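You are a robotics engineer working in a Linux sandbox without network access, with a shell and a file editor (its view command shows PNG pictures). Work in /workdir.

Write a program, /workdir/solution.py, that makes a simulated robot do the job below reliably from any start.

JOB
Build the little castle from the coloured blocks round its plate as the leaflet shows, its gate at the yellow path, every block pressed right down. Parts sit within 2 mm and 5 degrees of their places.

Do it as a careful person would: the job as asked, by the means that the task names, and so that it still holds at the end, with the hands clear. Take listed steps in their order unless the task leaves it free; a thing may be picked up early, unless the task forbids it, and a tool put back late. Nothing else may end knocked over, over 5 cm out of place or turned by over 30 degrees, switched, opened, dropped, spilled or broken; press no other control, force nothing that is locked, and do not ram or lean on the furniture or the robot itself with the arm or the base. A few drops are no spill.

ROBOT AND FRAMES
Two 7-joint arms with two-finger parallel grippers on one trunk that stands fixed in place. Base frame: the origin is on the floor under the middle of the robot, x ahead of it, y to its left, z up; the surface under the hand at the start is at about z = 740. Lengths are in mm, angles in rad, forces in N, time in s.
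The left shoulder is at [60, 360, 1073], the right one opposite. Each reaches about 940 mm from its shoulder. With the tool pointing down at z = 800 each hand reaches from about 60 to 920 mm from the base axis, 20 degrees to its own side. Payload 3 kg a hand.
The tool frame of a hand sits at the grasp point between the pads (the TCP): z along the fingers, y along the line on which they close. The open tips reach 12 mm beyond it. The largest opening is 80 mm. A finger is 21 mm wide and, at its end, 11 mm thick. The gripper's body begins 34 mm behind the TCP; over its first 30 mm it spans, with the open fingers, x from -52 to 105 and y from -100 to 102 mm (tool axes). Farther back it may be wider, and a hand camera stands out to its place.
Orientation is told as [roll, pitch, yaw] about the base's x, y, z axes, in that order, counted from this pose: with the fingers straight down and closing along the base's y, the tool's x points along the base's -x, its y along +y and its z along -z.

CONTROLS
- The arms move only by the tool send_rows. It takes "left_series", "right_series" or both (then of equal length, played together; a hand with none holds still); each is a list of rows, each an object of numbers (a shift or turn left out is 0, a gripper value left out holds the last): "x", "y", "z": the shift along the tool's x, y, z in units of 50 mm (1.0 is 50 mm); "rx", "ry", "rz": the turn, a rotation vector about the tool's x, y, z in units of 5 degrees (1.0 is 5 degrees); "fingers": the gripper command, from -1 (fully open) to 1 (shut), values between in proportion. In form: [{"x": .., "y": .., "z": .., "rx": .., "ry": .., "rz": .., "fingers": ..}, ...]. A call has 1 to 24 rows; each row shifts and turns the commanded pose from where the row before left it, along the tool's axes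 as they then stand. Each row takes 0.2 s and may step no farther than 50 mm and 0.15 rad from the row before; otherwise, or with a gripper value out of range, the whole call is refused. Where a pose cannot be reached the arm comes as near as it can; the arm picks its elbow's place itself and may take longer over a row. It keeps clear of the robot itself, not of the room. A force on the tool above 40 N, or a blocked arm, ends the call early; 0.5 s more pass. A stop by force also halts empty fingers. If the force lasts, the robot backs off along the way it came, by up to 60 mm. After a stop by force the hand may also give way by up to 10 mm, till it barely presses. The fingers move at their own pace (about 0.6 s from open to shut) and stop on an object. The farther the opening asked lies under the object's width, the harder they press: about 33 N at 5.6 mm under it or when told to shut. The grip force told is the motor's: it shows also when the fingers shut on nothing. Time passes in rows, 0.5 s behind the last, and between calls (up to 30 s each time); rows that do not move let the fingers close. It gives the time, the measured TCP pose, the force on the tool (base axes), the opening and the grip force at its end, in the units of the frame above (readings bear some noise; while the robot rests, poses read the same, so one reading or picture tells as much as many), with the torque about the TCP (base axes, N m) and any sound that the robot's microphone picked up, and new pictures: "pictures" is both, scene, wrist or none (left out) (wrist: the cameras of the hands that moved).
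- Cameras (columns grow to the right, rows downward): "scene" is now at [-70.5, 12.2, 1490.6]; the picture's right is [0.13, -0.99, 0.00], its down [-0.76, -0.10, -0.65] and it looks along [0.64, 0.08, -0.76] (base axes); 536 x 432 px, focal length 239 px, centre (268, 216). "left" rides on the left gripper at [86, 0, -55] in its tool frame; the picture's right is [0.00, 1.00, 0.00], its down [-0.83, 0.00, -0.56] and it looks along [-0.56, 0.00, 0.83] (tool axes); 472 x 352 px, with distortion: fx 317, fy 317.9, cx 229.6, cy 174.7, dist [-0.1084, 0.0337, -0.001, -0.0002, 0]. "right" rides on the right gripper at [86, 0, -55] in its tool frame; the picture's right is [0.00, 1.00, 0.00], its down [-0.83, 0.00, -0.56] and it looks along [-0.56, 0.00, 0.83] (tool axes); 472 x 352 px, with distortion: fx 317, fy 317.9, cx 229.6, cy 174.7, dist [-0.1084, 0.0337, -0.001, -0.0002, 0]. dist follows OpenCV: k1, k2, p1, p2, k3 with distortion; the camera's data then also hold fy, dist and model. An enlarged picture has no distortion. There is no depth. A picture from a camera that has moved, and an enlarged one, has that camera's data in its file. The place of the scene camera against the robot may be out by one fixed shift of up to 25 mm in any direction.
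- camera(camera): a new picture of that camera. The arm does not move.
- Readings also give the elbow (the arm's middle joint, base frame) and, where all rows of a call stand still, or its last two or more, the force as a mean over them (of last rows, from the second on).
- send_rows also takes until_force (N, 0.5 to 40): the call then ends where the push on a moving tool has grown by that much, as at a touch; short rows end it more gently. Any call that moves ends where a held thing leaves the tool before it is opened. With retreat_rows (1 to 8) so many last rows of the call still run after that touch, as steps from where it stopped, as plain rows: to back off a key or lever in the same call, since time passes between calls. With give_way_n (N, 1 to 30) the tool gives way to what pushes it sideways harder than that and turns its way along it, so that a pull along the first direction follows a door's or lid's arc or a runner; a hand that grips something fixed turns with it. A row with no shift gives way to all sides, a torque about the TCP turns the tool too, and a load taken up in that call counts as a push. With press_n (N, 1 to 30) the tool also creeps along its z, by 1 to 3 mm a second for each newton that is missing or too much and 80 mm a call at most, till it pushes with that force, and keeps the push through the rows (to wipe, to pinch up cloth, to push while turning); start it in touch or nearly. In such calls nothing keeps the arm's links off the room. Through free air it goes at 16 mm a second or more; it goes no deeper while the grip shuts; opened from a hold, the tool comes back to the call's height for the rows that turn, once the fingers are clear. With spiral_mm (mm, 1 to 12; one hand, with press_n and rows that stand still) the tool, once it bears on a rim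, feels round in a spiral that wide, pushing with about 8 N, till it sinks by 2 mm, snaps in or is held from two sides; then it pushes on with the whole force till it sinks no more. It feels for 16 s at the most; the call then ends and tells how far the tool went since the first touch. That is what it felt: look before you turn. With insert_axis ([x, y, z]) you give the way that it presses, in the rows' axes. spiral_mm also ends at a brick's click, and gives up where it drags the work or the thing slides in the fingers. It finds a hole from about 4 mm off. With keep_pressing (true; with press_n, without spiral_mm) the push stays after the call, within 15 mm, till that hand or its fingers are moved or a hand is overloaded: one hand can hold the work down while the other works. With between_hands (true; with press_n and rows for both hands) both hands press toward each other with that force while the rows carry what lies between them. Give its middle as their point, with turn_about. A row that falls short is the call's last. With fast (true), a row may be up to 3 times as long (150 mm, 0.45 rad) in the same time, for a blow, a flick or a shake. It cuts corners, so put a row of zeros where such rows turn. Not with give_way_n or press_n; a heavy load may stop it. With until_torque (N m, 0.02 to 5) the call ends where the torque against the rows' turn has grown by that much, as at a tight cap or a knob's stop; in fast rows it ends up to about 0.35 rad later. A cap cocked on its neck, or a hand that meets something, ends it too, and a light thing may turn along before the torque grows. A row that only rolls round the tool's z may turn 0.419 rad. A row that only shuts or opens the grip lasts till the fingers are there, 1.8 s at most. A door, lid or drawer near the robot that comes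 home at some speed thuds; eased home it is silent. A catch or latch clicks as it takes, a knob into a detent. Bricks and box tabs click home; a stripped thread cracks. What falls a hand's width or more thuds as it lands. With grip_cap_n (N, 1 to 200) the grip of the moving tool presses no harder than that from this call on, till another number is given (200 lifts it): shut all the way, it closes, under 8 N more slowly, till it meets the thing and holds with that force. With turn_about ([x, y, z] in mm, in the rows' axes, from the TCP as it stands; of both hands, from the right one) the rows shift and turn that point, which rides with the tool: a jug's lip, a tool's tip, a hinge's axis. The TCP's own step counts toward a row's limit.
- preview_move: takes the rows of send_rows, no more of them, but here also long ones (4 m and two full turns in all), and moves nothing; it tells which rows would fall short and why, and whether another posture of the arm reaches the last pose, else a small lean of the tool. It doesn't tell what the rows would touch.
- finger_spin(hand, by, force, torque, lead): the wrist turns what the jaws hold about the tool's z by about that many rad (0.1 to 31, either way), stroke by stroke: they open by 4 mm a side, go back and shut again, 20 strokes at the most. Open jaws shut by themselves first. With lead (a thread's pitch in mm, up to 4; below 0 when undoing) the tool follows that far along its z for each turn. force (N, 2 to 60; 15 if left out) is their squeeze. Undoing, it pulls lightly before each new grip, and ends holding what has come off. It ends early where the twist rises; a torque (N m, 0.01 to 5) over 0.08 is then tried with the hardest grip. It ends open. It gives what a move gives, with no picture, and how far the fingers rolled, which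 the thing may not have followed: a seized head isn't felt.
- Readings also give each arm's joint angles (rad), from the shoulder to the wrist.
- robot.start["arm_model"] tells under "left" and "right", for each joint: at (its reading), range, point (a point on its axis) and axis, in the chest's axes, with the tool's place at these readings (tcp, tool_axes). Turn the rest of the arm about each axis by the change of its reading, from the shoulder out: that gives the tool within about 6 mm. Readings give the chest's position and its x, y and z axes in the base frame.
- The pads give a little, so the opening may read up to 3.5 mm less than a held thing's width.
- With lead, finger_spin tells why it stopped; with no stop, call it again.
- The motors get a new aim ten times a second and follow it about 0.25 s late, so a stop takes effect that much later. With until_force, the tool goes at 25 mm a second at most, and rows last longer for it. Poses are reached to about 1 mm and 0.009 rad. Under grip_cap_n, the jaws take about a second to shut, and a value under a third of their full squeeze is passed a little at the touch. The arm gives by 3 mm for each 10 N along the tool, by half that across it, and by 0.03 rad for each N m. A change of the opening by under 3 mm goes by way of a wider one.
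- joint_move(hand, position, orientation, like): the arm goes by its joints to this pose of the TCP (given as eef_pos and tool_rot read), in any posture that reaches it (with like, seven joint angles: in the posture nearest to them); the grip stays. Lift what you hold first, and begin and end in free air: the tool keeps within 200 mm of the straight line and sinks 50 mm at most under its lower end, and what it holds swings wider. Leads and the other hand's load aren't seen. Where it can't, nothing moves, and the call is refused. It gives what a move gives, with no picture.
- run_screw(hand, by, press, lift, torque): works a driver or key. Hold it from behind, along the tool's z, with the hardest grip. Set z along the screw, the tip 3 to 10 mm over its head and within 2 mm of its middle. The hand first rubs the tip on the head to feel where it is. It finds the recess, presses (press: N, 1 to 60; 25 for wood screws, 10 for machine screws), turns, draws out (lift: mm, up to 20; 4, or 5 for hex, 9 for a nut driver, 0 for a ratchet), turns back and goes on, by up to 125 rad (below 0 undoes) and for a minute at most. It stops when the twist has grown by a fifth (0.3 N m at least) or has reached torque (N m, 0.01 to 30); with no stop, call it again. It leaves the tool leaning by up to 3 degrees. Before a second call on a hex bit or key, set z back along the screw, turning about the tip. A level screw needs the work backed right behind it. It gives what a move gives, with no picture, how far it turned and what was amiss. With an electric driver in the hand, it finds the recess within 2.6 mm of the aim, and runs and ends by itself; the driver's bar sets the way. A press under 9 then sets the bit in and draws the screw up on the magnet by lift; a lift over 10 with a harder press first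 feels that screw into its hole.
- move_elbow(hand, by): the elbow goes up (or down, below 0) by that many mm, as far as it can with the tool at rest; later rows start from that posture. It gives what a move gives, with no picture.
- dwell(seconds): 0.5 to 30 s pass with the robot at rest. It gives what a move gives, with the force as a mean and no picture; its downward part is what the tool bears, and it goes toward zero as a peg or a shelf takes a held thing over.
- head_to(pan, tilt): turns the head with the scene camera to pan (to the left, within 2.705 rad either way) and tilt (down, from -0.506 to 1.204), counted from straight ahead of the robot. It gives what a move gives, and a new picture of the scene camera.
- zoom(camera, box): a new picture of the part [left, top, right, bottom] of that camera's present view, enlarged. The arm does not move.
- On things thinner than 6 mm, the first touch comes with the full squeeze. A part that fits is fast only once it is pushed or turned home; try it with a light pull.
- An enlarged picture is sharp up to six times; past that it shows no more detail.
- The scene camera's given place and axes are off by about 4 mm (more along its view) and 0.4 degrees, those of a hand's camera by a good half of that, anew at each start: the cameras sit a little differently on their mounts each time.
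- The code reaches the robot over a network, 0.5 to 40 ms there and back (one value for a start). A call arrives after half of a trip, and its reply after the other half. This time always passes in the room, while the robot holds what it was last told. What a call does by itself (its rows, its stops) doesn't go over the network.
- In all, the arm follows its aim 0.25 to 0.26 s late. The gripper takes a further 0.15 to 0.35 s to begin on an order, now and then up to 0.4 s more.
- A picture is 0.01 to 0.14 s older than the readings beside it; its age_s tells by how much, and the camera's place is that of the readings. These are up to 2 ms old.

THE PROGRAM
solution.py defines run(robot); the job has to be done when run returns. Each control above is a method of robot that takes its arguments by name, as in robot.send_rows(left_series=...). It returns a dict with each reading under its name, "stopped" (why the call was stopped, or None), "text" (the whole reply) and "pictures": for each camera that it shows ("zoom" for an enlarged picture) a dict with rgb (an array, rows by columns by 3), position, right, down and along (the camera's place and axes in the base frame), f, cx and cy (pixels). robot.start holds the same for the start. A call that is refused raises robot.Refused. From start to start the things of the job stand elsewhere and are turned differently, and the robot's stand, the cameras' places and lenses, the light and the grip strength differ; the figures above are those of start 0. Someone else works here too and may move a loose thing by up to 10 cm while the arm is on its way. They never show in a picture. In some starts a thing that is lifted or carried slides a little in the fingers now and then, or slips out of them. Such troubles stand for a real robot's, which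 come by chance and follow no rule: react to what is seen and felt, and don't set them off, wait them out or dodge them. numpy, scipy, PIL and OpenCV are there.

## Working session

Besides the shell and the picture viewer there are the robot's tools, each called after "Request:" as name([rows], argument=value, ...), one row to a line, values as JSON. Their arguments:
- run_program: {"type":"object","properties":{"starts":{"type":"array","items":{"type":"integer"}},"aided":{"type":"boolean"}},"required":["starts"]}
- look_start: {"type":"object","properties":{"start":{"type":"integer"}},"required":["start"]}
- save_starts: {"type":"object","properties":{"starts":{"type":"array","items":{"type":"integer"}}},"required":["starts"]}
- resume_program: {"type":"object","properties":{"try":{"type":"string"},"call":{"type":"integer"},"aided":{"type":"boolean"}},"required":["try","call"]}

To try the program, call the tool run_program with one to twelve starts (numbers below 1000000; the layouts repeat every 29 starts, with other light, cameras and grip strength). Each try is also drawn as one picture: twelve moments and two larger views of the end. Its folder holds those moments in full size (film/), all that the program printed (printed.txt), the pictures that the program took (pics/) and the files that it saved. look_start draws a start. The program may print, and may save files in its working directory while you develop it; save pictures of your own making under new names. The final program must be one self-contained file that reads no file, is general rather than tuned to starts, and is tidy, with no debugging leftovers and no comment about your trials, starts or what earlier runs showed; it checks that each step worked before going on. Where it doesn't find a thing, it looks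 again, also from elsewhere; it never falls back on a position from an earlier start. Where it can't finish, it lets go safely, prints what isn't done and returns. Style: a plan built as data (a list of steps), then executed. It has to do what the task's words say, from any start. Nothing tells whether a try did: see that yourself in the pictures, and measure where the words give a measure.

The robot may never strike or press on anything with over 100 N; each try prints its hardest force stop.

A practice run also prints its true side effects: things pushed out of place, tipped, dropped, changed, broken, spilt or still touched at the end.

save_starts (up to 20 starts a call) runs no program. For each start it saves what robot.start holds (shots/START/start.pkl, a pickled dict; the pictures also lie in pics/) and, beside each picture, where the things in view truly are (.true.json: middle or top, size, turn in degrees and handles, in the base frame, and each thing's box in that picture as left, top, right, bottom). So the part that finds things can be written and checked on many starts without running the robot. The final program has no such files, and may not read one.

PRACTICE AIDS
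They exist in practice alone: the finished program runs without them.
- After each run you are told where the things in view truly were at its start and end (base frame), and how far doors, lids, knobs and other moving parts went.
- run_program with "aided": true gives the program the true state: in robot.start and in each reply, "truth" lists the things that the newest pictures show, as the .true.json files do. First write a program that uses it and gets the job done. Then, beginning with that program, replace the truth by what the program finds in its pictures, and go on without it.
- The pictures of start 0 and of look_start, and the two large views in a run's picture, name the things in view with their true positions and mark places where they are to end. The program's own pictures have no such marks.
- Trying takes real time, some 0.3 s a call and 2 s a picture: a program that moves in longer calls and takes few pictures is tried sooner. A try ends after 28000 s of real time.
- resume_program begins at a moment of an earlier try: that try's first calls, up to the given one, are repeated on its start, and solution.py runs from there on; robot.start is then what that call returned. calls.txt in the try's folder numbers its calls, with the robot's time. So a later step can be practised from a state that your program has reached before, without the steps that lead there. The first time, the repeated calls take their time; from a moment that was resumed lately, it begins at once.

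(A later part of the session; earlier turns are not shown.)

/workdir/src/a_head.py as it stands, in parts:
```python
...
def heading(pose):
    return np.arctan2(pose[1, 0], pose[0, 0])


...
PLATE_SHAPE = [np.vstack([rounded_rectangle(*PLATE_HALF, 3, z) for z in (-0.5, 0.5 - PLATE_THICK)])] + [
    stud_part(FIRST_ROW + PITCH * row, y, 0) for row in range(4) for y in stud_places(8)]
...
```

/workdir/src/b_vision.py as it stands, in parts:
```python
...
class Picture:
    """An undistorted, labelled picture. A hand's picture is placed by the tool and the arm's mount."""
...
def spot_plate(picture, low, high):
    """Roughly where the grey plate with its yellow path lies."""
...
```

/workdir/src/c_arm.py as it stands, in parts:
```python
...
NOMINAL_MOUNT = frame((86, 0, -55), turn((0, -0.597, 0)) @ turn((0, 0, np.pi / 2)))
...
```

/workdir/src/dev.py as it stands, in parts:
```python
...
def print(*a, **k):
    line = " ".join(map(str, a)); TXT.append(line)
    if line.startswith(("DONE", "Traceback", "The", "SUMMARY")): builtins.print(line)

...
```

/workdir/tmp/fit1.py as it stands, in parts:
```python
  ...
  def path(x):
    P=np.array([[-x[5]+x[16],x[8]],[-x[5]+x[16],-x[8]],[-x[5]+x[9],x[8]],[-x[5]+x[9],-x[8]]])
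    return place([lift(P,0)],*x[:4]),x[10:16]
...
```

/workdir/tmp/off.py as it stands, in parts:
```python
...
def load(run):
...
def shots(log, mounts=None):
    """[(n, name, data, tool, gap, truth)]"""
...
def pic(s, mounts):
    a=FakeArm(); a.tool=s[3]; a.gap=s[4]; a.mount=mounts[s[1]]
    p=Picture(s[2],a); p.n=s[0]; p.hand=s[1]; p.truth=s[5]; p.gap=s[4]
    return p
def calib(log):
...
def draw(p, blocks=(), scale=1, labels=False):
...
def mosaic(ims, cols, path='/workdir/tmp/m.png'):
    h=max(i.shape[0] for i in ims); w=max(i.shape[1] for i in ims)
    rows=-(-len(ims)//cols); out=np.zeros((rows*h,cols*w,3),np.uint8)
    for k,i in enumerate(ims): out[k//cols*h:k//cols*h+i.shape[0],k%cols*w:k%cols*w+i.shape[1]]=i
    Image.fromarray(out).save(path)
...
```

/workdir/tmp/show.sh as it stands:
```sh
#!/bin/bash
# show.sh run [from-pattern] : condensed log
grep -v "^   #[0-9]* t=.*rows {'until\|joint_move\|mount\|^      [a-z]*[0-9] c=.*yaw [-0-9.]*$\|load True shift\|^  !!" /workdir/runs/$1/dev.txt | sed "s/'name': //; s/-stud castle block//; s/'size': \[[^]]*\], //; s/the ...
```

```bash
cd /workdir; tmp/show.sh 021_start96 240 | tail -90
```

```text
  #268 confirm yellow2 c=[ 436.  -307.3  769. ] yaw 91.7 moved [0.1 0.1 0. ] fill 1.00 spill 0.00 | truth two-s d=[-0.  -0.3  0. ] dyaw -0.3 tilt 0
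  #281 release yellow2 c=[ 516.9 -225.2  818.7] yaw -0.1
  #290 tamp [-0.1  0.1]
== #290 t=588 Slot(step=5, colour=3, studs=2, column=1, row=0, course=1, runs='across')
 #293 move 1.8s FINAL left green2 c=[713.8  49.1 769. ] yaw 64.5 grasp [ 0.  0. 36.] lean 0/0 open 56 -> green2 c=[501.  -43.7 818. ] yaw 90.2
  #295 confirm green2 c=[712.9  49.9 769. ] yaw 64.4 moved [-0.9  0.9  0. ] fill 1.00 spill 0.00 | truth two-s d=[-0.1  0.9  0. ] dyaw 0.4 tilt 0
  #309 release green2 c=[500.6 -43.3 817.4] yaw 90.1
  #318 tamp [-0.  -0.2]
== #318 t=640 Slot(step=5, colour=3, studs=2, column=5, row=0, course=1, runs='across')
 #320 move 1.0s FINAL right green2 c=[ 565.5 -446.7  769. ] yaw 129.6 grasp [ 0.  0. 36.] lean 0/0 open 56 -> green2 c=[ 501.4 -175.7  818. ] yaw 90.2
  #323 confirm green2 c=[ 564.8 -446.2  769. ] yaw 129.7 moved [-0.6  0.5  0. ] fill 1.00 spill 0.00 | truth two-s d=[-0.2 -0.2  0. ] dyaw -0.3 tilt 0
  #339 release green2 c=[ 500.6 -175.7  818.2] yaw 90.1
  #348 tamp [-0.1  0.1]
== #348 t=694 Slot(step=6, colour=2, studs=4, column=2, row=0, course=2, runs='across')
 #349 move 0.8s FINAL right red4 c=[ 728.8 -302.   769. ] yaw 86.3 grasp [ 0.  0. 36.] lean 0/0 open 56 -> red4 c=[ 501.2 -109.7  858. ] yaw 90.2
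  #352 confirm red4 c=[ 727.9 -302.2  769. ] yaw 86.2 moved [-0.8 -0.2  0. ] fill 1.00 spill 0.00 | truth four- d=[-0.1 -0.2  0. ] dyaw 0.2 tilt 0
  #363 release red4 c=[ 501.  -109.8  858.2] yaw 89.9
  #372 tamp [ 0.1 -0. ]
== #372 t=735 Slot(step=7, colour=4, studs=2, column=0, row=0, course=2, runs='across')
 #374 move 0.9s FINAL left blue2 c=[574.3  95.1 769. ] yaw 103.4 grasp [ 8. -0. 36.] lean 0/0 open 56 -> blue2 c=[500.9 -10.7 858. ] yaw 90.2
  #376 confirm blue2 c=[572.7  95.9 769. ] yaw 103.5 moved [-1.5  0.8  0. ] fill 1.00 spill 0.00 | truth two-s d=[-0.3  0.9  0. ] dyaw 0.5 tilt 0
  #389 release blue2 c=[500.4 -10.3 857. ] yaw 90.1
  #398 tamp [-0.2 -0. ]
== #398 t=782 Slot(step=7, colour=4, studs=2, column=6, row=0, course=2, runs='across')
 #400 move 1.1s FINAL right blue2 c=[ 733.5 -180.8  769. ] yaw 74.1 grasp [ 0.  0. 36.] lean 0/0 open 56 -> blue2 c=[ 501.5 -208.7  858. ] yaw 90.2
  #403 confirm blue2 c=[ 732.7 -180.5  769. ] yaw 73.9 moved [-0.8  0.3  0. ] fill 1.00 spill 0.00 | truth two-s d=[-0.3  0.5  0. ] dyaw -0.1 tilt 0
  #412 load False shift [0. 0. 0.] pitch 0.0 | truth two-s d=[-0.  -0.3  0.1] dyaw 0.0 tilt 0
Step 7, blue 2-stud block: the block is not in the fingers as it should be.
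  #417 release blue2 c=[ 544.4 -648.9  769.7] yaw 0.1
#438 survey 9.4s: 5 loose, leaflet [ 867.1  -133.63  742.  ] yaw -1.9
 #439 move 0.7s FINAL right blue2 c=[ 545.8 -648.3  769. ] yaw 0.1 grasp [ 0.  0. 36.] lean 0/0 open 56 -> blue2 c=[ 501.5 -208.7  858. ] yaw 90.2
  #441 confirm blue2 c=[ 544.9 -648.3  769. ] yaw 0.5 moved [-0.9 -0.   0. ] fill 1.00 spill 0.00 | truth two-s d=[-0.1 -0.3  0. ] dyaw 0.5 tilt 0
  #448 load False shift [0. 0. 0.] pitch 0.0 | truth two-s d=[ 0.5 -0.3  0.4] dyaw -0.0 tilt 0
Step 7, blue 2-stud block: the block is not in the fingers as it should be.
  #453 release blue2 c=[ 544.8 -648.8  769.8] yaw -0.2
#473 survey 8.0s: 5 loose, leaflet [ 866.75 -133.53  742.  ] yaw -1.9
 #474 move 0.7s FINAL right blue2 c=[ 546.  -649.1  769. ] yaw -0.1 grasp [ 0.  0. 36.] lean 0/0 open 56 -> blue2 c=[ 501.5 -208.7  858. ] yaw 90.2
  #476 confirm blue2 c=[ 545.2 -649.   769. ] yaw -0.4 moved [-0.9  0.1  0. ] fill 1.00 spill 0.00 | truth two-s d=[0.2 0.  0. ] dyaw -0.4 tilt 0
  #482 load False shift [0. 0. 0.] pitch 0.0 | truth two-s d=[ 0.4 -0.  -0.3] dyaw 0.3 tilt 0
Step 7, blue 2-stud block: the block is not in the fingers as it should be.
  #487 release blue2 c=[ 542.9 -650.2  769.7] yaw 0.3
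#508 survey 8.6s: 5 loose, leaflet [ 866.92 -133.24  742.  ] yaw -1.9
 #509 move 0.6s FINAL right blue2 c=[ 543.9 -650.8  769. ] yaw 0.2 grasp [ 0.  0. 36.] lean 0/0 open 56 -> blue2 c=[ 501.5 -208.7  858. ] yaw 90.2
  #511 confirm blue2 c=[ 543.7 -650.3  769. ] yaw 0.1 moved [-0.3  0.5  0. ] fill 1.00 spill 0.00 | truth two-s d=[-0.3 -0.3  0. ] dyaw 0.1 tilt 0
  #517 load False shift [0. 0. 0.] pitch 0.0 | truth two-s d=[-0.4  0.3 -0.4] dyaw 0.0 tilt 0
Step 7, blue 2-stud block: the block is not in the fingers as it should be.
  #522 release blue2 c=[ 544.5 -649.9  769.3] yaw 0.0
#544 survey 5.9s: 5 loose, leaflet [ 866.92 -134.26  742.  ] yaw -2.0
 #545 move 0.4s FINAL right blue2 c=[ 545.  -650.3  769. ] yaw -0.1 grasp [ 0.  0. 36.] lean 0/0 open 56 -> blue2 c=[ 501.5 -208.7  858. ] yaw 90.2
  #547 confirm blue2 c=[ 544.6 -650.2  769. ] yaw 0.1 moved [-0.3  0.1  0. ] fill 1.00 spill 0.00 | truth two-s d=[-0.4 -0.2  0. ] dyaw 0.1 tilt 0
  #556 load False shift [0. 0. 0.] pitch 0.0 | truth two-s d=[ 0.7 -0.2  0.2] dyaw 0.0 tilt 0
Step 7, blue 2-stud block: the block is not in the fingers as it should be.
  #561 release blue2 c=[ 545.5 -649.5  769.5] yaw 0.1
#582 survey 5.6s: 5 loose, leaflet [ 866.91 -133.21  742.  ] yaw -1.9
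 #583 move 0.4s FINAL right blue2 c=[ 547.3 -650.1  769. ] yaw -0.2 grasp [ 0.  0. 36.] lean 0/0 open 56 -> blue2 c=[ 501.5 -208.7  858. ] yaw 90.2
  #585 confirm blue2 c=[ 546.3 -650.   769. ] yaw -0.2 moved [-1.   0.1  0. ] fill 1.00 spill 0.00 | truth two-s d=[0.3 0.  0. ] dyaw -0.2 tilt 0
  #591 load False shift [0. 0. 0.] pitch 0.0 | truth two-s d=[ 0.   0.8 -0.4] dyaw 0.1 tilt 0
Step 7, blue 2-stud block: the block is not in the fingers as it should be.
  #596 release blue2 c=[ 545.2 -650.5  769.5] yaw 0.0
#617 survey 7.6s: 5 loose, leaflet [ 867.27 -133.57  742.  ] yaw -1.9
 #618 move 0.8s FINAL right blue2 c=[ 546.3 -650.1  769. ] yaw 0.2 grasp [ 0.  0. 36.] lean 0/0 open 56 -> blue2 c=[ 501.5 -208.7  858. ] yaw 90.2
  #620 confirm blue2 c=[ 545.5 -650.1  769. ] yaw 0.0 moved [-0.7 -0.   0. ] fill 1.00 spill 0.00 | truth two-s d=[ 0.5 -0.1  0. ] dyaw 0.0 tilt 0
  #626 load False shift [0. 0. 0.] pitch 0.0 | truth two-s d=[-0.3  0.3  0.4] dyaw 0.1 tilt 0
Step 7, blue 2-stud block: the block is not in the fingers as it should be.
  #631 release blue2 c=[ 544.  -650.   769.7] yaw 0.1
#653 survey 7.9s: 5 loose, leaflet [ 866.7 -133.7  742. ] yaw -1.9
 #654 move 0.4s FINAL right blue2 c=[ 545.  -649.8  769. ] yaw -0.0 grasp [ 0.  0. 36.] lean 0/0 open 56 -> blue2 c=[ 501.5 -208.7  858. ] yaw 90.2
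  #656 confirm blue2 c=[ 545.  -650.1  769. ] yaw 0.1 moved [ 0.  -0.3  0. ] fill 1.00 spill 0.00 | truth two-s d=[ 0.  -0.1  0. ] dyaw 0.1 tilt 0
  #663 load False shift [0. 0. 0.] pitch 0.0 | truth two-s d=[-0.1  0.8 -0. ] dyaw -0.1 tilt 0
Step 7, blue 2-stud block: the block is not in the fingers as it should be.
  #668 release blue2 c=[ 544.1 -650.1  769.5] yaw 0.1
#689 survey 8.6s: 5 loose, leaflet [ 866.63 -133.42  742.  ] yaw -1.9
 #690 move 0.7s FINAL right blue2 c=[ 545.4 -650.4  769. ] yaw -1.0 grasp [ 0.  0. 36.] lean 0/0 open 56 -> blue2 c=[ 501.5 -208.7  858. ] yaw 90.2
  #692 confirm blue2 c=[ 544.9 -650.7  769. ] yaw 0.0 moved [-0.5 -0.2  0. ] fill 1.00 spill 0.00 | truth two-s d=[-0.1 -0.7  0. ] dyaw 0.0 tilt 0
  #699 load False shift [0. 0. 0.] pitch 0.0 | truth two-s d=[ 0.3 -0.3 -0.3] dyaw 0.0 tilt 0
Step 7, blue 2-stud block: the block is not in the fingers as it should be.
  #704 release blue2 c=[ 544.4 -649.8  769.6] yaw 0.2
#725 survey 7.0s: 5 loose, leaflet [ 866.65 -133.1   742.  ] yaw -1.9
 #726 move 0.7s FINAL right blue2 c=[ 545.6 -649.6  769. ] yaw -0.0 grasp [ 0.  0. 36.] lean 0/0 open 56 -> blue2 c=[ 501.5 -208.7  858. ] yaw 90.2
  #728 confirm blue2 c=[ 545.  -649.9  769. ] yaw 0.3 moved [-0.5 -0.3  0. ] fill 1.00 spill 0.00 | truth two-s d=[0.  0.1 0. ] dyaw 0.3 tilt 0
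  #734 load False shift [0. 0. 0.] pitch 0.0 | truth two-s d=[-0.1  0.  -0.5] dyaw -0.7 tilt 0
Step 7, blue 2-stud block: the block is not in the fingers as it should be.
  #739 release blue2 c=[ 544.  -649.9  769.4] yaw 0.0
Not done: step 7, blue 2-stud block.
Not done: step 8, yellow 1-stud block.
Not done: step 8, yellow 2-stud block.
Not done: step 8, yellow 1-stud block.
Not done: step 9, red 1-stud block.
SUMMARY mishaps 10, not done 5
DONE calls 743 sim 1397 s real 1526 s cpu 218 s
```

```bash
cd /workdir; for s in 88 91 93 97 101 102; do echo "--- $s"; grep -B3 -A1 "^Step" runs/021_start$s/dev.txt | cut -c1-220; done
```

```text
--- 88
  !! #147 confirm: the block, or something near it, is not where it was
      why: [3305.48    1.      0.   3014.34]
  !! #147 pick: the block, or something near it, is not where it was
Step 3, red 3-stud block: the block, or something near it, is not where it was.
   #159 joint_move left -> [-0.428, -0.876, -0.003, 2.817, -0.005, 1.197, -0.429] None
--- 91
  !! #129 confirm: the block, or something near it, is not where it was
      why: [1850.39    0.6     0.09 -951.52]
  !! #129 pick: the block, or something near it, is not where it was
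Step 3, red 3-stud block: the block, or something near it, is not where it was.
   doubtful: ['red3 c=[607.8 356.6 769. ] yaw 10.0']
--- 93
   #84 t=225.1 right 24 rows {'until_force': 4} -> [ 772.  -210.4  775.1] [0.005, -0.009, 0.525] F=[ 0.2 -0.2  0. ] gap 32.1 elbow z 1192 | stopped in row 24 (right hand): touch
  #84 release yellow1 c=[ 774.  -209.2  760.7] yaw 30.1
  !! #86 put_down: the block came down on something
Step 2, blue 3-stud block: the block came down on something.
   #89 joint_move right -> [-0.419, -0.873, -0.012, 2.815, -0.01, 1.199, -0.428] None
--- 97
  !! #220 confirm: the block, or something near it, is not where it was
      why: [1451.48    1.      0.   1431.37]
  !! #220 pick: the block, or something near it, is not where it was
Step 4, green 1-stud block: the block, or something near it, is not where it was.
   doubtful: ['green1 c=[ 822.3 -275.3  769. ] yaw 173.6']
--- 101
  !! #156 confirm: the block, or something near it, is not where it was
      why: [  414.92     0.13     0.17 -5553.91]
  !! #156 pick: the block, or something near it, is not where it was
Step 3, red 3-stud block: the block, or something near it, is not where it was.
   doubtful: ['red3 c=[ 561.2 -452.1  769. ] yaw 81.8']
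--
  !! #292 confirm: the block, or something near it, is not where it was
      why: [2642.72    1.      0.07 2524.61]
  !! #292 pick: the block, or something near it, is not where it was
Step 4, yellow 2-stud block: the block, or something near it, is not where it was.
   doubtful: ['yellow2 c=[ 488.9 -306.2  769. ] yaw 99.3']
--- 102
   #141 t=337.4 left 10 rows {'until_force': 6} -> [646.4 413.  775.7] [0.002, 0.0, -0.082] F=[ 0.2 -0.3  0.5] gap 56.1 elbow z 1286 | 
   #145 t=343.8 left 17 rows  -> [620.  315.6 880.7] [0.005, -0.002, -0.494] F=[-0.6 -1.7  1.1] gap 0.1 elbow z 1345 | stopped in row 8 (left hand): the held thing left the tool; the commanded pose is now the measured on
  !! #145 press_on: stopped in row 8 (left hand): the held thing left the tool; the commanded pose is now the measured one
Step 3, red 3-stud block: stopped in row 8 (left hand): the held thing left the tool; the commanded pose is now the measured one.
   #156 joint_move left -> [-0.424, -0.871, -0.007, 2.812, -0.005, 1.204, -0.422] None
--
  !! #258 confirm: the block, or something near it, is not where it was
      why: [    0.       0.       0.   -2411.81]
  !! #258 pick: the block, or something near it, is not where it was
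Step 4, green 1-stud block: the block, or something near it, is not where it was.
   doubtful: ['green1 c=[786.6 -96.5 769. ] yaw 100.7']
--
   #294 t=668.8 right 10 rows {'until_force': 6} -> [784.8 -96.2 778.4] [0.004, -0.004, 0.176] F=[-0.7  0.4  0.7] gap 56.1 elbow z 1131 | 
   #296 t=672.5 right 4 rows  -> [784.6 -96.3 853.6] [0.002, -0.007, 0.175] F=[-0.6 -0.1  0.4] gap 0.0 elbow z 1178 | stopped in row 4 (right hand): the held thing left the tool; the commanded pose is now the measured on
  !! #296 pick: stopped in row 4 (right hand): the held thing left the tool; the commanded pose is now the measured one
Step 4, green 1-stud block: stopped in row 4 (right hand): the held thing left the tool; the commanded pose is now the measured one.
   doubtful: ['green1 c=[787.  -94.9 769. ] yaw 100.6']
```

```bash
cd /workdir; ls runs/021_start106 runs/021_start106/pics | head -60; ls runs/021_start96/pics | sed -n 95,125p; cat tmp/off.py
```

```text
runs/021_start106:
calls.txt
dev.txt
film
film.png
log.pkl
pics
printed.txt
solution.py

runs/021_start106/pics:
000_left.json
000_left.png
000_right.json
000_right.png
000_scene.json
000_scene.png
007_scene.json
007_scene.png
010_left.json
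010_left.png
011_scene.json
011_scene.png
015_right.json
015_right.png
018_right.json
018_right.png
020_right.json
020_right.png
024_right.json
024_right.png
028_scene.json
028_scene.png
031_right.json
031_right.png
033_right.json
033_right.png
037_right.json
037_right.png
041_scene.json
041_scene.png
044_right.json
044_right.png
046_right.json
046_right.png
050_right.json
050_right.png
054_scene.json
054_scene.png
057_right.json
057_right.png
059_right.json
059_right.png
063_right.json
063_right.png
066_scene.json
066_scene.png
069_right.json
069_right.png
071_right.json
421_left.json
421_left.png
428_left.json
428_left.png
449_right.json
449_right.png
459_right.json
459_right.png
462_right.json
462_right.png
469_left.json
469_left.png
471_left.json
471_left.png
473_left.json
473_left.png
475_left.json
475_left.png
480_right.json
480_right.png
482_right.json
482_right.png
484_right.json
484_right.png
486_right.json
486_right.png
489_right.json
489_right.png
496_right.json
496_right.png
499_right.json
"""offline helpers: load a run's log"""
import sys, pickle, glob, time; sys.path.insert(0,'/workdir')
import solution as S
from solution import *
from PIL import Image
class FakeArm: pass
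def load(run):
    d=glob.glob(f'/workdir/runs/{run}' if isinstance(run,str) else f'/workdir/runs/{run:03d}_*')[0]
    log=pickle.load(open(d+'/log.pkl','rb'))
    files={}
    for f in sorted(glob.glob(d+'/pics/*.png'),key=lambda f:int(f.split('/')[-1].split('_')[0])): files.setdefault(f.split('_')[-1][:-4],[]).append(f)
    for name,kw,r in log:
        if isinstance(r,str): continue
        for k,v in r['pictures'].items():
            v['file']=files[k].pop(0); v['rgb']=np.array(Image.open(v['file']).convert('RGB'))
    return log
def shots(log, mounts=None):
    """[(n, name, data, tool, gap, truth)]"""
    out=[]; last=log[0][2]
    for n,(name,kw,r) in enumerate(log):
        if isinstance(r,str): continue
        if 'left_eef_pos' in r and name!='preview_move': last=r
        if name=='camera' and kw['camera']!='scene':
            h=kw['camera']
            out.append((n,h,r['pictures'][h],frame(last[h+'_eef_pos'],pointing_down(*last[h+'_tool_rot'])),last[h+'_finger_gap'],r.get('truth')))
    return out
def pic(s, mounts):
    a=FakeArm(); a.tool=s[3]; a.gap=s[4]; a.mount=mounts[s[1]]
    p=Picture(s[2],a); p.n=s[0]; p.hand=s[1]; p.truth=s[5]; p.gap=s[4]
    return p
def calib(log):
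    sh=shots(log); nom={'left':NOMINAL_MOUNT,'right':NOMINAL_MOUNT}
    p0=pic(sh[0],nom)
    sc=[r for nm,kw,r in log if nm=='head_to'][-1]
    rough=spot_plate(Picture(sc['pictures']['scene']),(200,-700),(950,700))
    pl=spot_plate(p0,rough[:2,3]-260,rough[:2,3]+260)
    al=[[pic(s,nom) for s in sh[1:9] if s[1]==h] for h in ('left','right')]
    pl,m=S.calibrate.__closure__[2].cell_contents(al,pl) if False else raw('calibrate')(al,pl)
    return pl,dict(zip(('left','right'),m))
def raw(name):
    f=getattr(S,name)
    while getattr(f,'__closure__',None):
        c=[x.cell_contents for x in f.__closure__ if callable(x.cell_contents) and getattr(x.cell_contents,'__name__','')==name]
        if not c: break
        f=c[0]
    return f
PAL=np.array([(150,120,90),(200,200,200),(255,0,0),(0,200,0),(0,0,255),(255,255,0),(0,0,0)],np.uint8)
def draw(p, blocks=(), scale=1, labels=False):
    im=PAL[p.labels] if labels else p.rgb.clip(0,255).astype(np.uint8)
    im=cv2.resize(im,None,fx=scale,fy=scale,interpolation=cv2.INTER_NEAREST if labels else cv2.INTER_CUBIC)
    for b in blocks:
        sh,pose=(b.shape,b.pose) if hasattr(b,'shape') else b
        _,px,_=p.outline(sh,inverse(p.camera)@pose)
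        for u,v in (px+0.5)*scale:
            if 0<=u<im.shape[1] and 0<=v<im.shape[0]: cv2.circle(im,(int(u),int(v)),1 if scale>1 else 0,(255,0,255),-1)
    cv2.putText(im,str(getattr(p,'n','')),(4,16),0,0.6,(255,255,255),2)
    return im
def mosaic(ims, cols, path='/workdir/tmp/m.png'):
    h=max(i.shape[0] for i in ims); w=max(i.shape[1] for i in ims)
    rows=-(-len(ims)//cols); out=np.zeros((rows*h,cols*w,3),np.uint8)
    for k,i in enumerate(ims): out[k//cols*h:k//cols*h+i.shape[0],k%cols*w:k%cols*w+i.shape[1]]=i
    Image.fromarray(out).save(path)
import json
def files(run):
    """shots from the picture files alone (camera's own pose)"""
    out=[]
    for f in sorted(glob.glob(f'/workdir/runs/{run}/pics/*.png')):
        n,h=f.split('/')[-1][:-4].split('_')
        if int(n)==0 or h not in('left','right'): continue
        d=json.load(open(f[:-3]+'json')); d['rgb']=np.array(Image.open(f).convert('RGB'))
        R=np.c_[d['right'],d['down'],d['along']]; u,_,vt=np.linalg.svd(R)
        out.append((int(n),h,d,frame(d['position'],u@vt)@inverse(NOMINAL_MOUNT),80,None))
    return out
def calib_files(sh, xy):
    nom={'left':NOMINAL_MOUNT,'right':NOMINAL_MOUNT}
    al=[[pic(s,nom) for s in sh[1:9] if s[1]==h] for h in ('left','right')]
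    pl,m=raw('calibrate')(al,level(*xy,749,0))
    return pl,dict(zip(('left','right'),m))
PLATES={0:(488,40),3:(488,-160),4:(588,-60),11:(588,-60),15:(588,-10),19:(588,-110)}
import builtins; print=builtins.print
```

```bash
cd /workdir; cat > tmp/t21.py <<'E'
import sys; sys.path.insert(0,'/workdir/tmp')
from off import *
log=load('021_start106')
sh=shots(log); nom={'left':NOMINAL_MOUNT,'right':NOMINAL_MOUNT}
for n,(name,kw,r) in enumerate(log[:28]): print(n,name,{k:(v if not k.endswith('series') else len(v)) for k,v in kw.items()})
sc=[r for nm,kw,r in log if nm=='head_to']
ims=[]
for r in sc[:3]:
    p=Picture(r['pictures']['scene']); rough=spot_plate(p,(200,-700),(950,700)); print(None if rough is None else (rough[:3,3],heading(rough)))
    ims+= [draw(p,[] if rough is None else [(PLATE_SHAPE,rough)]),draw(p,labels=True)]
for s in sh[:3]:
    p=pic(s,nom); ims+=[draw(p),draw(p,labels=True)]
mosaic(ims,4)
E
python3 tmp/t21.py
```

```text
0 start {}
1 send_rows {'left_series': 4}
2 send_rows {'left_series': 12}
3 joint_move {'hand': 'left', 'position': [320.0, 480.0, 1070.0], 'orientation': [0, 0, 0.0], 'like': [-0.43240777557053783, -0.6, 0.0, 2.6, 0.0, 1.1, -0.432407775570538]}
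4 send_rows {'right_series': 13}
5 joint_move {'hand': 'right', 'position': [320.0, -480.0, 1070.0], 'orientation': [0, 0, 0.0], 'like': [-0.43240777557053783, -0.6, 0.0, 2.6, 0.0, 1.1, -0.432407775570538]}
6 head_to {'pan': 0, 'tilt': 0.87}
7 send_rows {'left_series': 9}
8 camera {'camera': 'left'}
9 head_to {'pan': -0.4, 'tilt': 0.8}
10 send_rows {'left_series': 9}
11 send_rows {'right_series': 14}
12 camera {'camera': 'right'}
13 send_rows {'right_series': 8}
14 camera {'camera': 'right'}
15 send_rows {'right_series': 19}
16 camera {'camera': 'right'}
17 send_rows {'right_series': 24}
18 send_rows {'right_series': 7}
19 camera {'camera': 'right'}
20 send_rows {'right_series': 4}
21 send_rows {'right_series': 10}
22 head_to {'pan': 0, 'tilt': 0.87}
23 send_rows {'right_series': 18}
24 camera {'camera': 'right'}
25 send_rows {'right_series': 19}
26 camera {'camera': 'right'}
27 send_rows {'right_series': 24}
(array([224., 612., 749.]), np.float64(0.2792526803190927))
(array([ 208., -548.,  749.]), np.float64(-0.6981317007977318))
(array([228., 612., 749.]), np.float64(0.20943951023931953))
```

View /workdir/tmp/m.png

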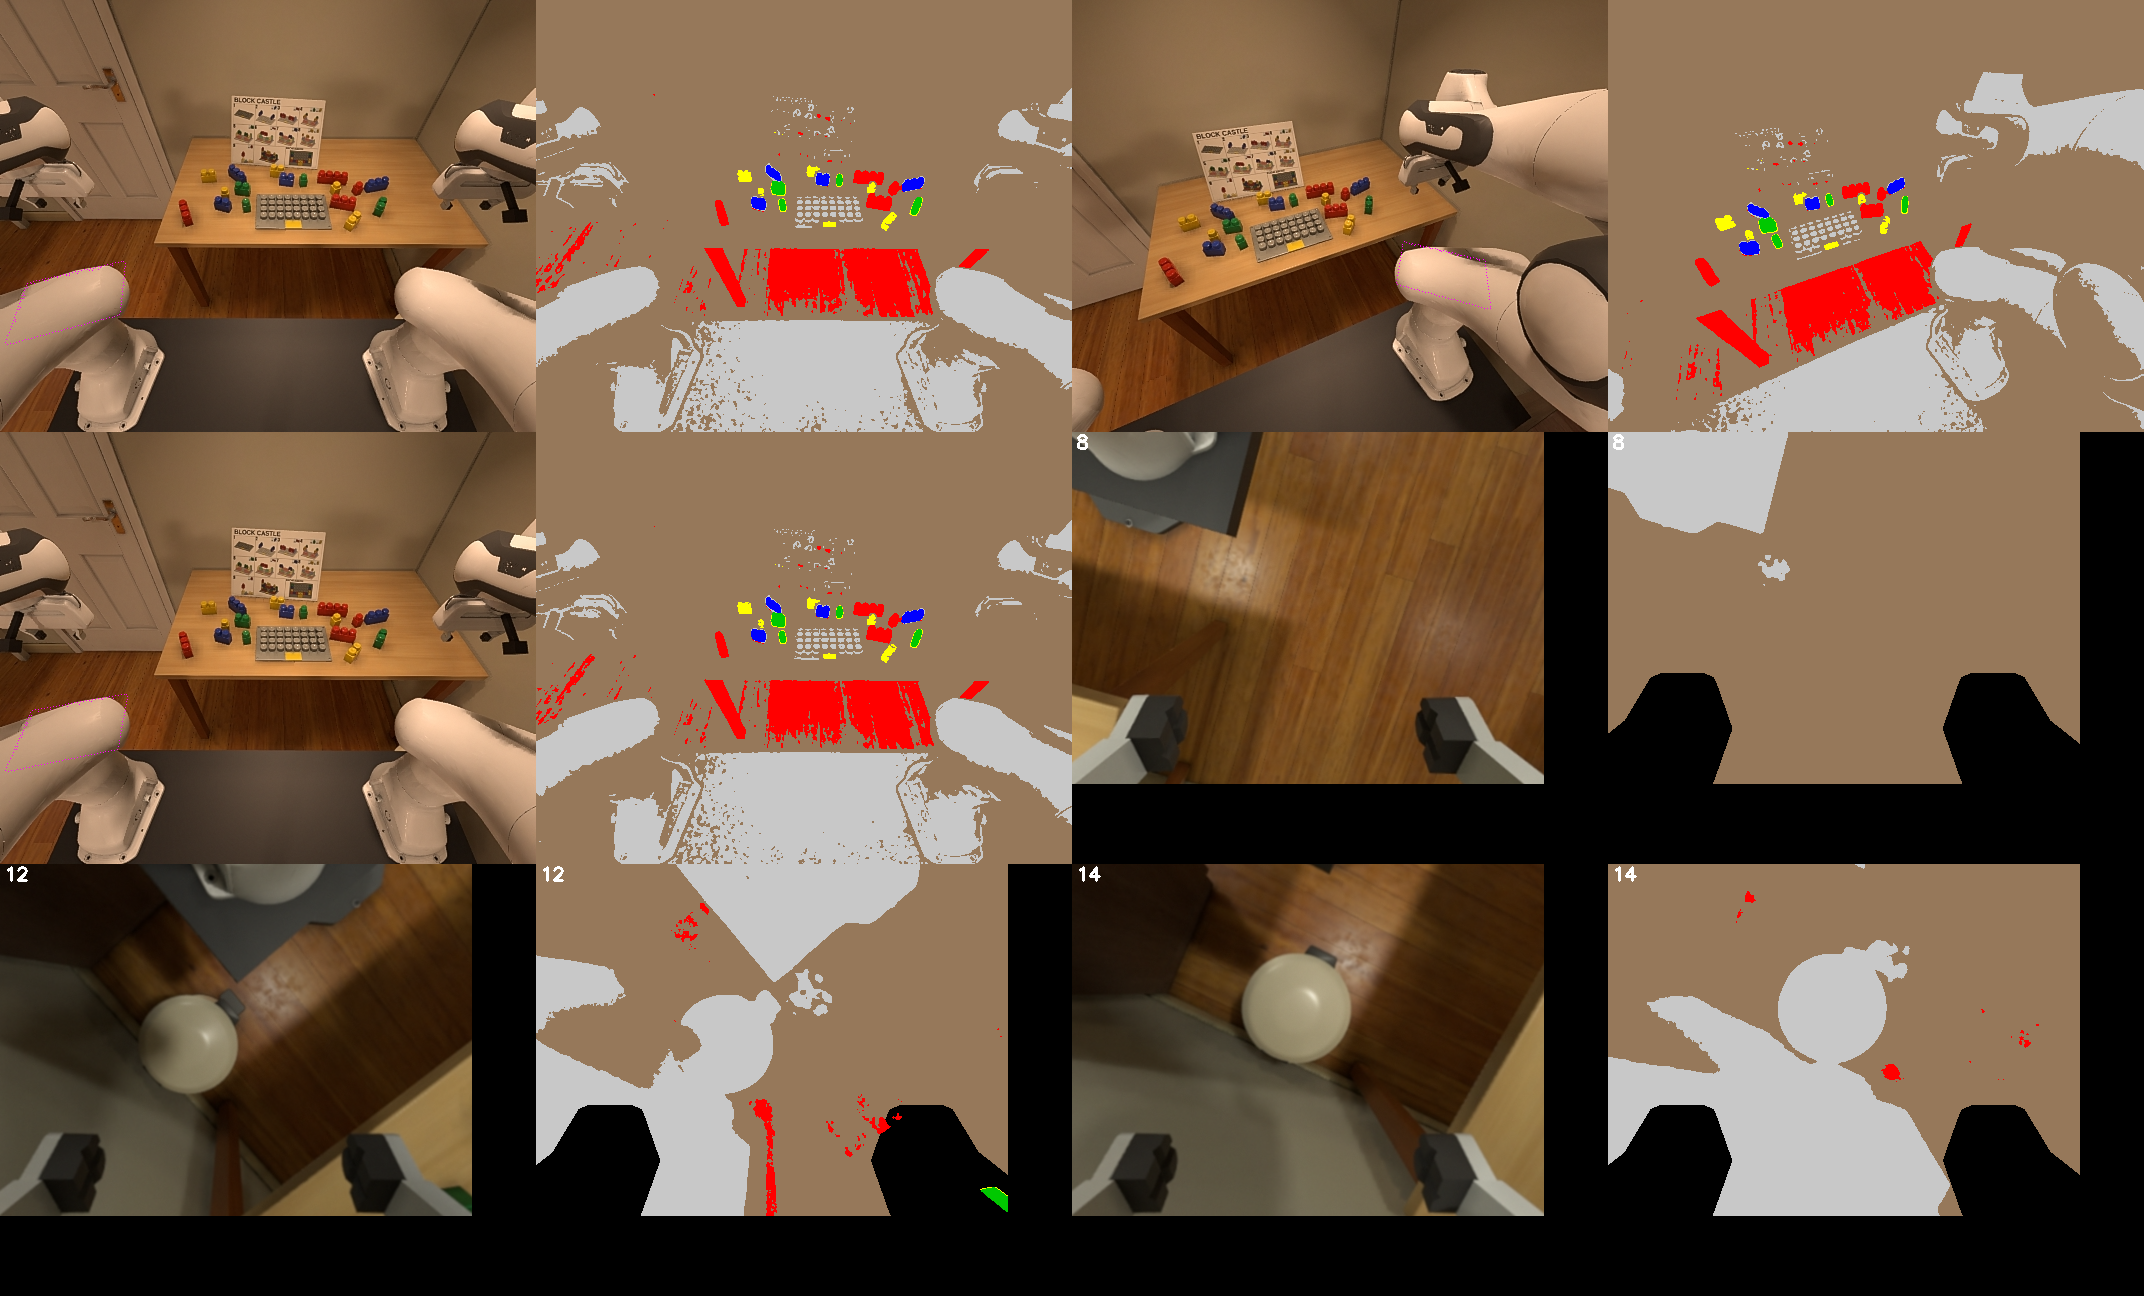

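Request:
save_starts(starts=[290,291,292,293,294,295,296,297,298,299,300,301,302,303,304,305,306,307,308,309])

```text
shots/290: start.pkl, pics/000_scene.true.json, pics/000_right.true.json, pics/000_left.true.json
shots/291: start.pkl, pics/000_scene.true.json, pics/000_right.true.json, pics/000_left.true.json
shots/292: start.pkl, pics/000_scene.true.json, pics/000_right.true.json, pics/000_left.true.json
shots/293: start.pkl, pics/000_scene.true.json, pics/000_right.true.json, pics/000_left.true.json
shots/294: start.pkl, pics/000_scene.true.json, pics/000_right.true.json, pics/000_left.true.json
shots/295: start.pkl, pics/000_scene.true.json, pics/000_right.true.json, pics/000_left.true.json
shots/296: start.pkl, pics/000_scene.true.json, pics/000_right.true.json, pics/000_left.true.json
shots/297: start.pkl, pics/000_scene.true.json, pics/000_right.true.json, pics/000_left.true.json
shots/298: start.pkl, pics/000_scene.true.json, pics/000_right.true.json, pics/000_left.true.json
shots/299: start.pkl, pics/000_scene.true.json, pics/000_right.true.json, pics/000_left.true.json
shots/300: start.pkl, pics/000_scene.true.json, pics/000_right.true.json, pics/000_left.true.json
shots/301: start.pkl, pics/000_scene.true.json, pics/000_right.true.json, pics/000_left.true.json
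shots/302: start.pkl, pics/000_scene.true.json, pics/000_right.true.json, pics/000_left.true.json
shots/303: start.pkl, pics/000_scene.true.json, pics/000_right.true.json, pics/000_left.true.json
shots/304: start.pkl, pics/000_scene.true.json, pics/000_right.true.json, pics/000_left.true.json
shots/305: start.pkl, pics/000_scene.true.json, pics/000_right.true.json, pics/000_left.true.json
shots/306: start.pkl, pics/000_scene.true.json, pics/000_right.true.json, pics/000_left.true.json
shots/307: start.pkl, pics/000_scene.true.json, pics/000_right.true.json, pics/000_left.true.json
shots/308: start.pkl, pics/000_scene.true.json, pics/000_right.true.json, pics/000_left.true.json
shots/309: start.pkl, pics/000_scene.true.json, pics/000_right.true.json, pics/000_left.true.json
```

```bash
cd /workdir; cat > tmp/t22.py <<'E'
import sys; sys.path.insert(0,'/workdir/tmp')
from off import *
log=load('021_start96')
pl,mounts=calib(log)
sh={s[0]:s for s in shots(log)}
ims=[]
for n in (412,448,482,403):
    p=pic(sh[n],mounts); ims+=[draw(p),draw(p,labels=True)]
mosaic(ims,4)
E
python3 tmp/t22.py; ls shots
```

```text
0
1
10
11
12
13
14
15
16
17
18
19
2
290
291
292
293
294
295
296
297
298
299
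3
300
301
302
303
304
305
306
307
308
309
4
5
6
7
8
9
```

View /workdir/tmp/m.png

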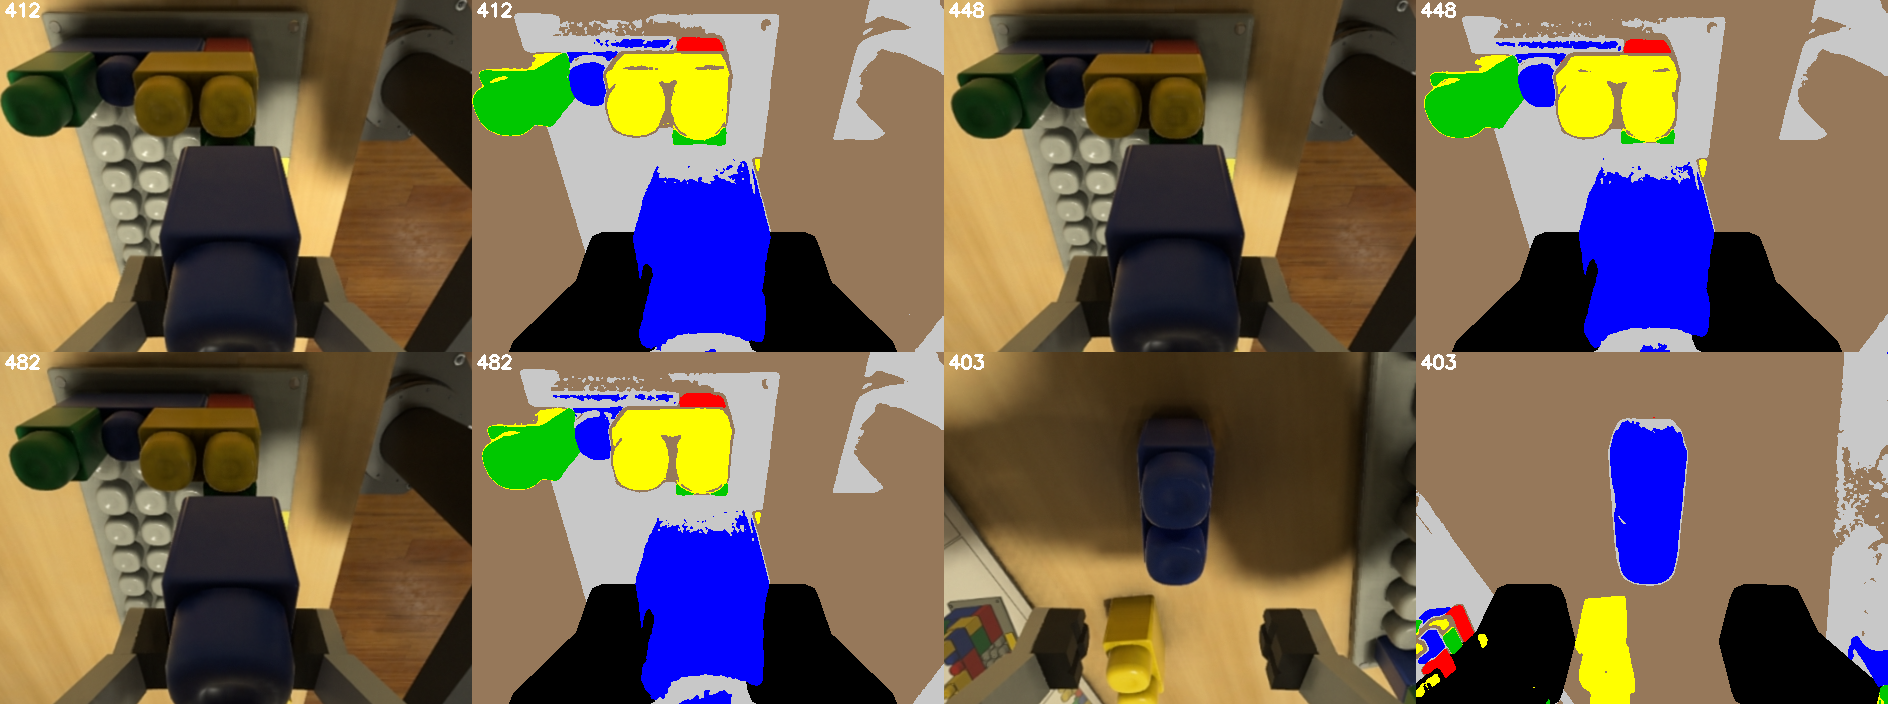

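Request:
save_starts(starts=[319,320,321,322,323,324,325,326,327,328,329,330,331,332,333,334,335,336,337,338])

```text
shots/319: start.pkl, pics/000_scene.true.json, pics/000_right.true.json, pics/000_left.true.json
shots/320: start.pkl, pics/000_scene.true.json, pics/000_right.true.json, pics/000_left.true.json
shots/321: start.pkl, pics/000_scene.true.json, pics/000_right.true.json, pics/000_left.true.json
shots/322: start.pkl, pics/000_scene.true.json, pics/000_right.true.json, pics/000_left.true.json
shots/323: start.pkl, pics/000_scene.true.json, pics/000_right.true.json, pics/000_left.true.json
shots/324: start.pkl, pics/000_scene.true.json, pics/000_right.true.json, pics/000_left.true.json
shots/325: start.pkl, pics/000_scene.true.json, pics/000_right.true.json, pics/000_left.true.json
shots/326: start.pkl, pics/000_scene.true.json, pics/000_right.true.json, pics/000_left.true.json
shots/327: start.pkl, pics/000_scene.true.json, pics/000_right.true.json, pics/000_left.true.json
shots/328: start.pkl, pics/000_scene.true.json, pics/000_right.true.json, pics/000_left.true.json
shots/329: start.pkl, pics/000_scene.true.json, pics/000_right.true.json, pics/000_left.true.json
shots/330: start.pkl, pics/000_scene.true.json, pics/000_right.true.json, pics/000_left.true.json
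shots/331: start.pkl, pics/000_scene.true.json, pics/000_right.true.json, pics/000_left.true.json
shots/332: start.pkl, pics/000_scene.true.json, pics/000_right.true.json, pics/000_left.true.json
shots/333: start.pkl, pics/000_scene.true.json, pics/000_right.true.json, pics/000_left.true.json
shots/334: start.pkl, pics/000_scene.true.json, pics/000_right.true.json, pics/000_left.true.json
shots/335: start.pkl, pics/000_scene.true.json, pics/000_right.true.json, pics/000_left.true.json
shots/336: start.pkl, pics/000_scene.true.json, pics/000_right.true.json, pics/000_left.true.json
shots/337: start.pkl, pics/000_scene.true.json, pics/000_right.true.json, pics/000_left.true.json
shots/338: start.pkl, pics/000_scene.true.json, pics/000_right.true.json, pics/000_left.true.json
```

Request:
save_starts(starts=[348,349,350,351,352,353,354,355,356,357,358,359,360,361,362,363,364,365,366,367])

```text
shots/348: start.pkl, pics/000_scene.true.json, pics/000_right.true.json, pics/000_left.true.json
shots/349: start.pkl, pics/000_scene.true.json, pics/000_right.true.json, pics/000_left.true.json
shots/350: start.pkl, pics/000_scene.true.json, pics/000_right.true.json, pics/000_left.true.json
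shots/351: start.pkl, pics/000_scene.true.json, pics/000_right.true.json, pics/000_left.true.json
shots/352: start.pkl, pics/000_scene.true.json, pics/000_right.true.json, pics/000_left.true.json
shots/353: start.pkl, pics/000_scene.true.json, pics/000_right.true.json, pics/000_left.true.json
shots/354: start.pkl, pics/000_scene.true.json, pics/000_right.true.json, pics/000_left.true.json
shots/355: start.pkl, pics/000_scene.true.json, pics/000_right.true.json, pics/000_left.true.json
shots/356: start.pkl, pics/000_scene.true.json, pics/000_right.true.json, pics/000_left.true.json
shots/357: start.pkl, pics/000_scene.true.json, pics/000_right.true.json, pics/000_left.true.json
shots/358: start.pkl, pics/000_scene.true.json, pics/000_right.true.json, pics/000_left.true.json
shots/359: start.pkl, pics/000_scene.true.json, pics/000_right.true.json, pics/000_left.true.json
shots/360: start.pkl, pics/000_scene.true.json, pics/000_right.true.json, pics/000_left.true.json
shots/361: start.pkl, pics/000_scene.true.json, pics/000_right.true.json, pics/000_left.true.json
shots/362: start.pkl, pics/000_scene.true.json, pics/000_right.true.json, pics/000_left.true.json
shots/363: start.pkl, pics/000_scene.true.json, pics/000_right.true.json, pics/000_left.true.json
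shots/364: start.pkl, pics/000_scene.true.json, pics/000_right.true.json, pics/000_left.true.json
shots/365: start.pkl, pics/000_scene.true.json, pics/000_right.true.json, pics/000_left.true.json
shots/366: start.pkl, pics/000_scene.true.json, pics/000_right.true.json, pics/000_left.true.json
shots/367: start.pkl, pics/000_scene.true.json, pics/000_right.true.json, pics/000_left.true.json
```

Request:
save_starts(starts=[377,378,379,380,381,382,383,384,385,386,387,388,389,390,391,392,393,394,96,106])

```text
shots/377: start.pkl, pics/000_scene.true.json, pics/000_right.true.json, pics/000_left.true.json
shots/378: start.pkl, pics/000_scene.true.json, pics/000_right.true.json, pics/000_left.true.json
shots/379: start.pkl, pics/000_scene.true.json, pics/000_right.true.json, pics/000_left.true.json
shots/380: start.pkl, pics/000_scene.true.json, pics/000_right.true.json, pics/000_left.true.json
shots/381: start.pkl, pics/000_scene.true.json, pics/000_right.true.json, pics/000_left.true.json
shots/382: start.pkl, pics/000_scene.true.json, pics/000_right.true.json, pics/000_left.true.json
shots/383: start.pkl, pics/000_scene.true.json, pics/000_right.true.json, pics/000_left.true.json
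shots/384: start.pkl, pics/000_scene.true.json, pics/000_right.true.json, pics/000_left.true.json
shots/385: start.pkl, pics/000_scene.true.json, pics/000_right.true.json, pics/000_left.true.json
shots/386: start.pkl, pics/000_scene.true.json, pics/000_right.true.json, pics/000_left.true.json
shots/387: start.pkl, pics/000_scene.true.json, pics/000_right.true.json, pics/000_left.true.json
shots/388: start.pkl, pics/000_scene.true.json, pics/000_right.true.json, pics/000_left.true.json
shots/389: start.pkl, pics/000_scene.true.json, pics/000_right.true.json, pics/000_left.true.json
shots/390: start.pkl, pics/000_scene.true.json, pics/000_right.true.json, pics/000_left.true.json
shots/391: start.pkl, pics/000_scene.true.json, pics/000_right.true.json, pics/000_left.true.json
shots/392: start.pkl, pics/000_scene.true.json, pics/000_right.true.json, pics/000_left.true.json
shots/393: start.pkl, pics/000_scene.true.json, pics/000_right.true.json, pics/000_left.true.json
shots/394: start.pkl, pics/000_scene.true.json, pics/000_right.true.json, pics/000_left.true.json
shots/96: start.pkl, pics/000_scene.true.json, pics/000_right.true.json, pics/000_left.true.json
shots/106: start.pkl, pics/000_scene.true.json, pics/000_right.true.json, pics/000_left.true.json
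```

```bash
cd /workdir; cat shots/290/pics/000_scene.true.json | head -c 1200; echo; python3 - <<'E'
import pickle
d=pickle.load(open('/workdir/shots/290/start.pkl','rb'))
print(d.keys()); print({k:v for k,v in d['pictures']['left'].items() if k!='rgb'})
E
```

```text
{"time_s": 0.0, "things": [{"name": "three-stud castle block", "centre": [720.0, 294.0, 769.0], "size": [99.0, 33.0, 58.0], "yaw": -69.0, "tilt": 0, "foot_top_z": [740.0, 798.0], "box": [197, 160, 225, 180]}, {"name": "three-stud castle block", "centre": [706.0, -397.0, 769.0], "size": [99.0, 33.0, 58.0], "yaw": 137.0, "tilt": 0, "foot_top_z": [740.0, 798.0], "box": [379, 170, 404, 196]}, {"name": "three-stud castle block", "centre": [505.0, -219.0, 769.0], "size": [99.0, 33.0, 58.0], "yaw": -98.0, "tilt": 0, "foot_top_z": [740.0, 798.0], "box": [334, 210, 367, 232]}, {"name": "three-stud castle block", "centre": [449.0, 474.0, 769.0], "size": [99.0, 33.0, 58.0], "yaw": 31.0, "tilt": 0, "foot_top_z": [740.0, 798.0], "box": [131, 205, 150, 238]}, {"name": "two-stud castle block", "centre": [443.0, -200.0, 769.0], "size": [66.0, 33.0, 58.0], "yaw": -94.0, "tilt": 0, "foot_top_z": [740.0, 798.0], "box": [335, 226, 359, 246]}, {"name": "two-stud castle block", "centre": [743.0, 103.0, 769.0], "size": [66.0, 33.0, 58.0], "yaw": -98.0, "tilt": 0, "foot_top_z": [740.0, 798.0], "box": [251, 160, 270, 177]}, {"name": "one-stud castle block", "centre": [464.0, 248.0, 769.0], "size": [33.0, 3
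dict_keys(['stopped', 'text', 't', 'left_eef_pos', 'left_tool_rot', 'left_force', 'left_ft_torque', 'left_finger_gap', 'left_finger_force', 'left_joint angles', 'left_elbow', 'right_eef_pos', 'right_tool_rot', 'right_force', 'right_ft_torque', 'right_finger_gap', 'right_finger_force', 'right_joint angles', 'right_elbow', 'chest position', 'chest axes', 'head pan, tilt', 'pictures', 'arm_model'])
{'position': array([ 409.1,  374.3, 1085.3]), 'right': array([-7.e-04,  1.e+00, -4.e-04]), 'down': array([8.271e-01, 8.000e-04, 5.620e-01]), 'along': array([ 0.562 ,  0.    , -0.8271]), 'f': 317.0, 'cx': 229.6, 'cy': 174.7, 'fy': 317.9, 'dist': array([-0.1084,  0.0337, -0.001 , -0.0002,  0.    ]), 'model': 'radial', 'age_s': 0.04}
```

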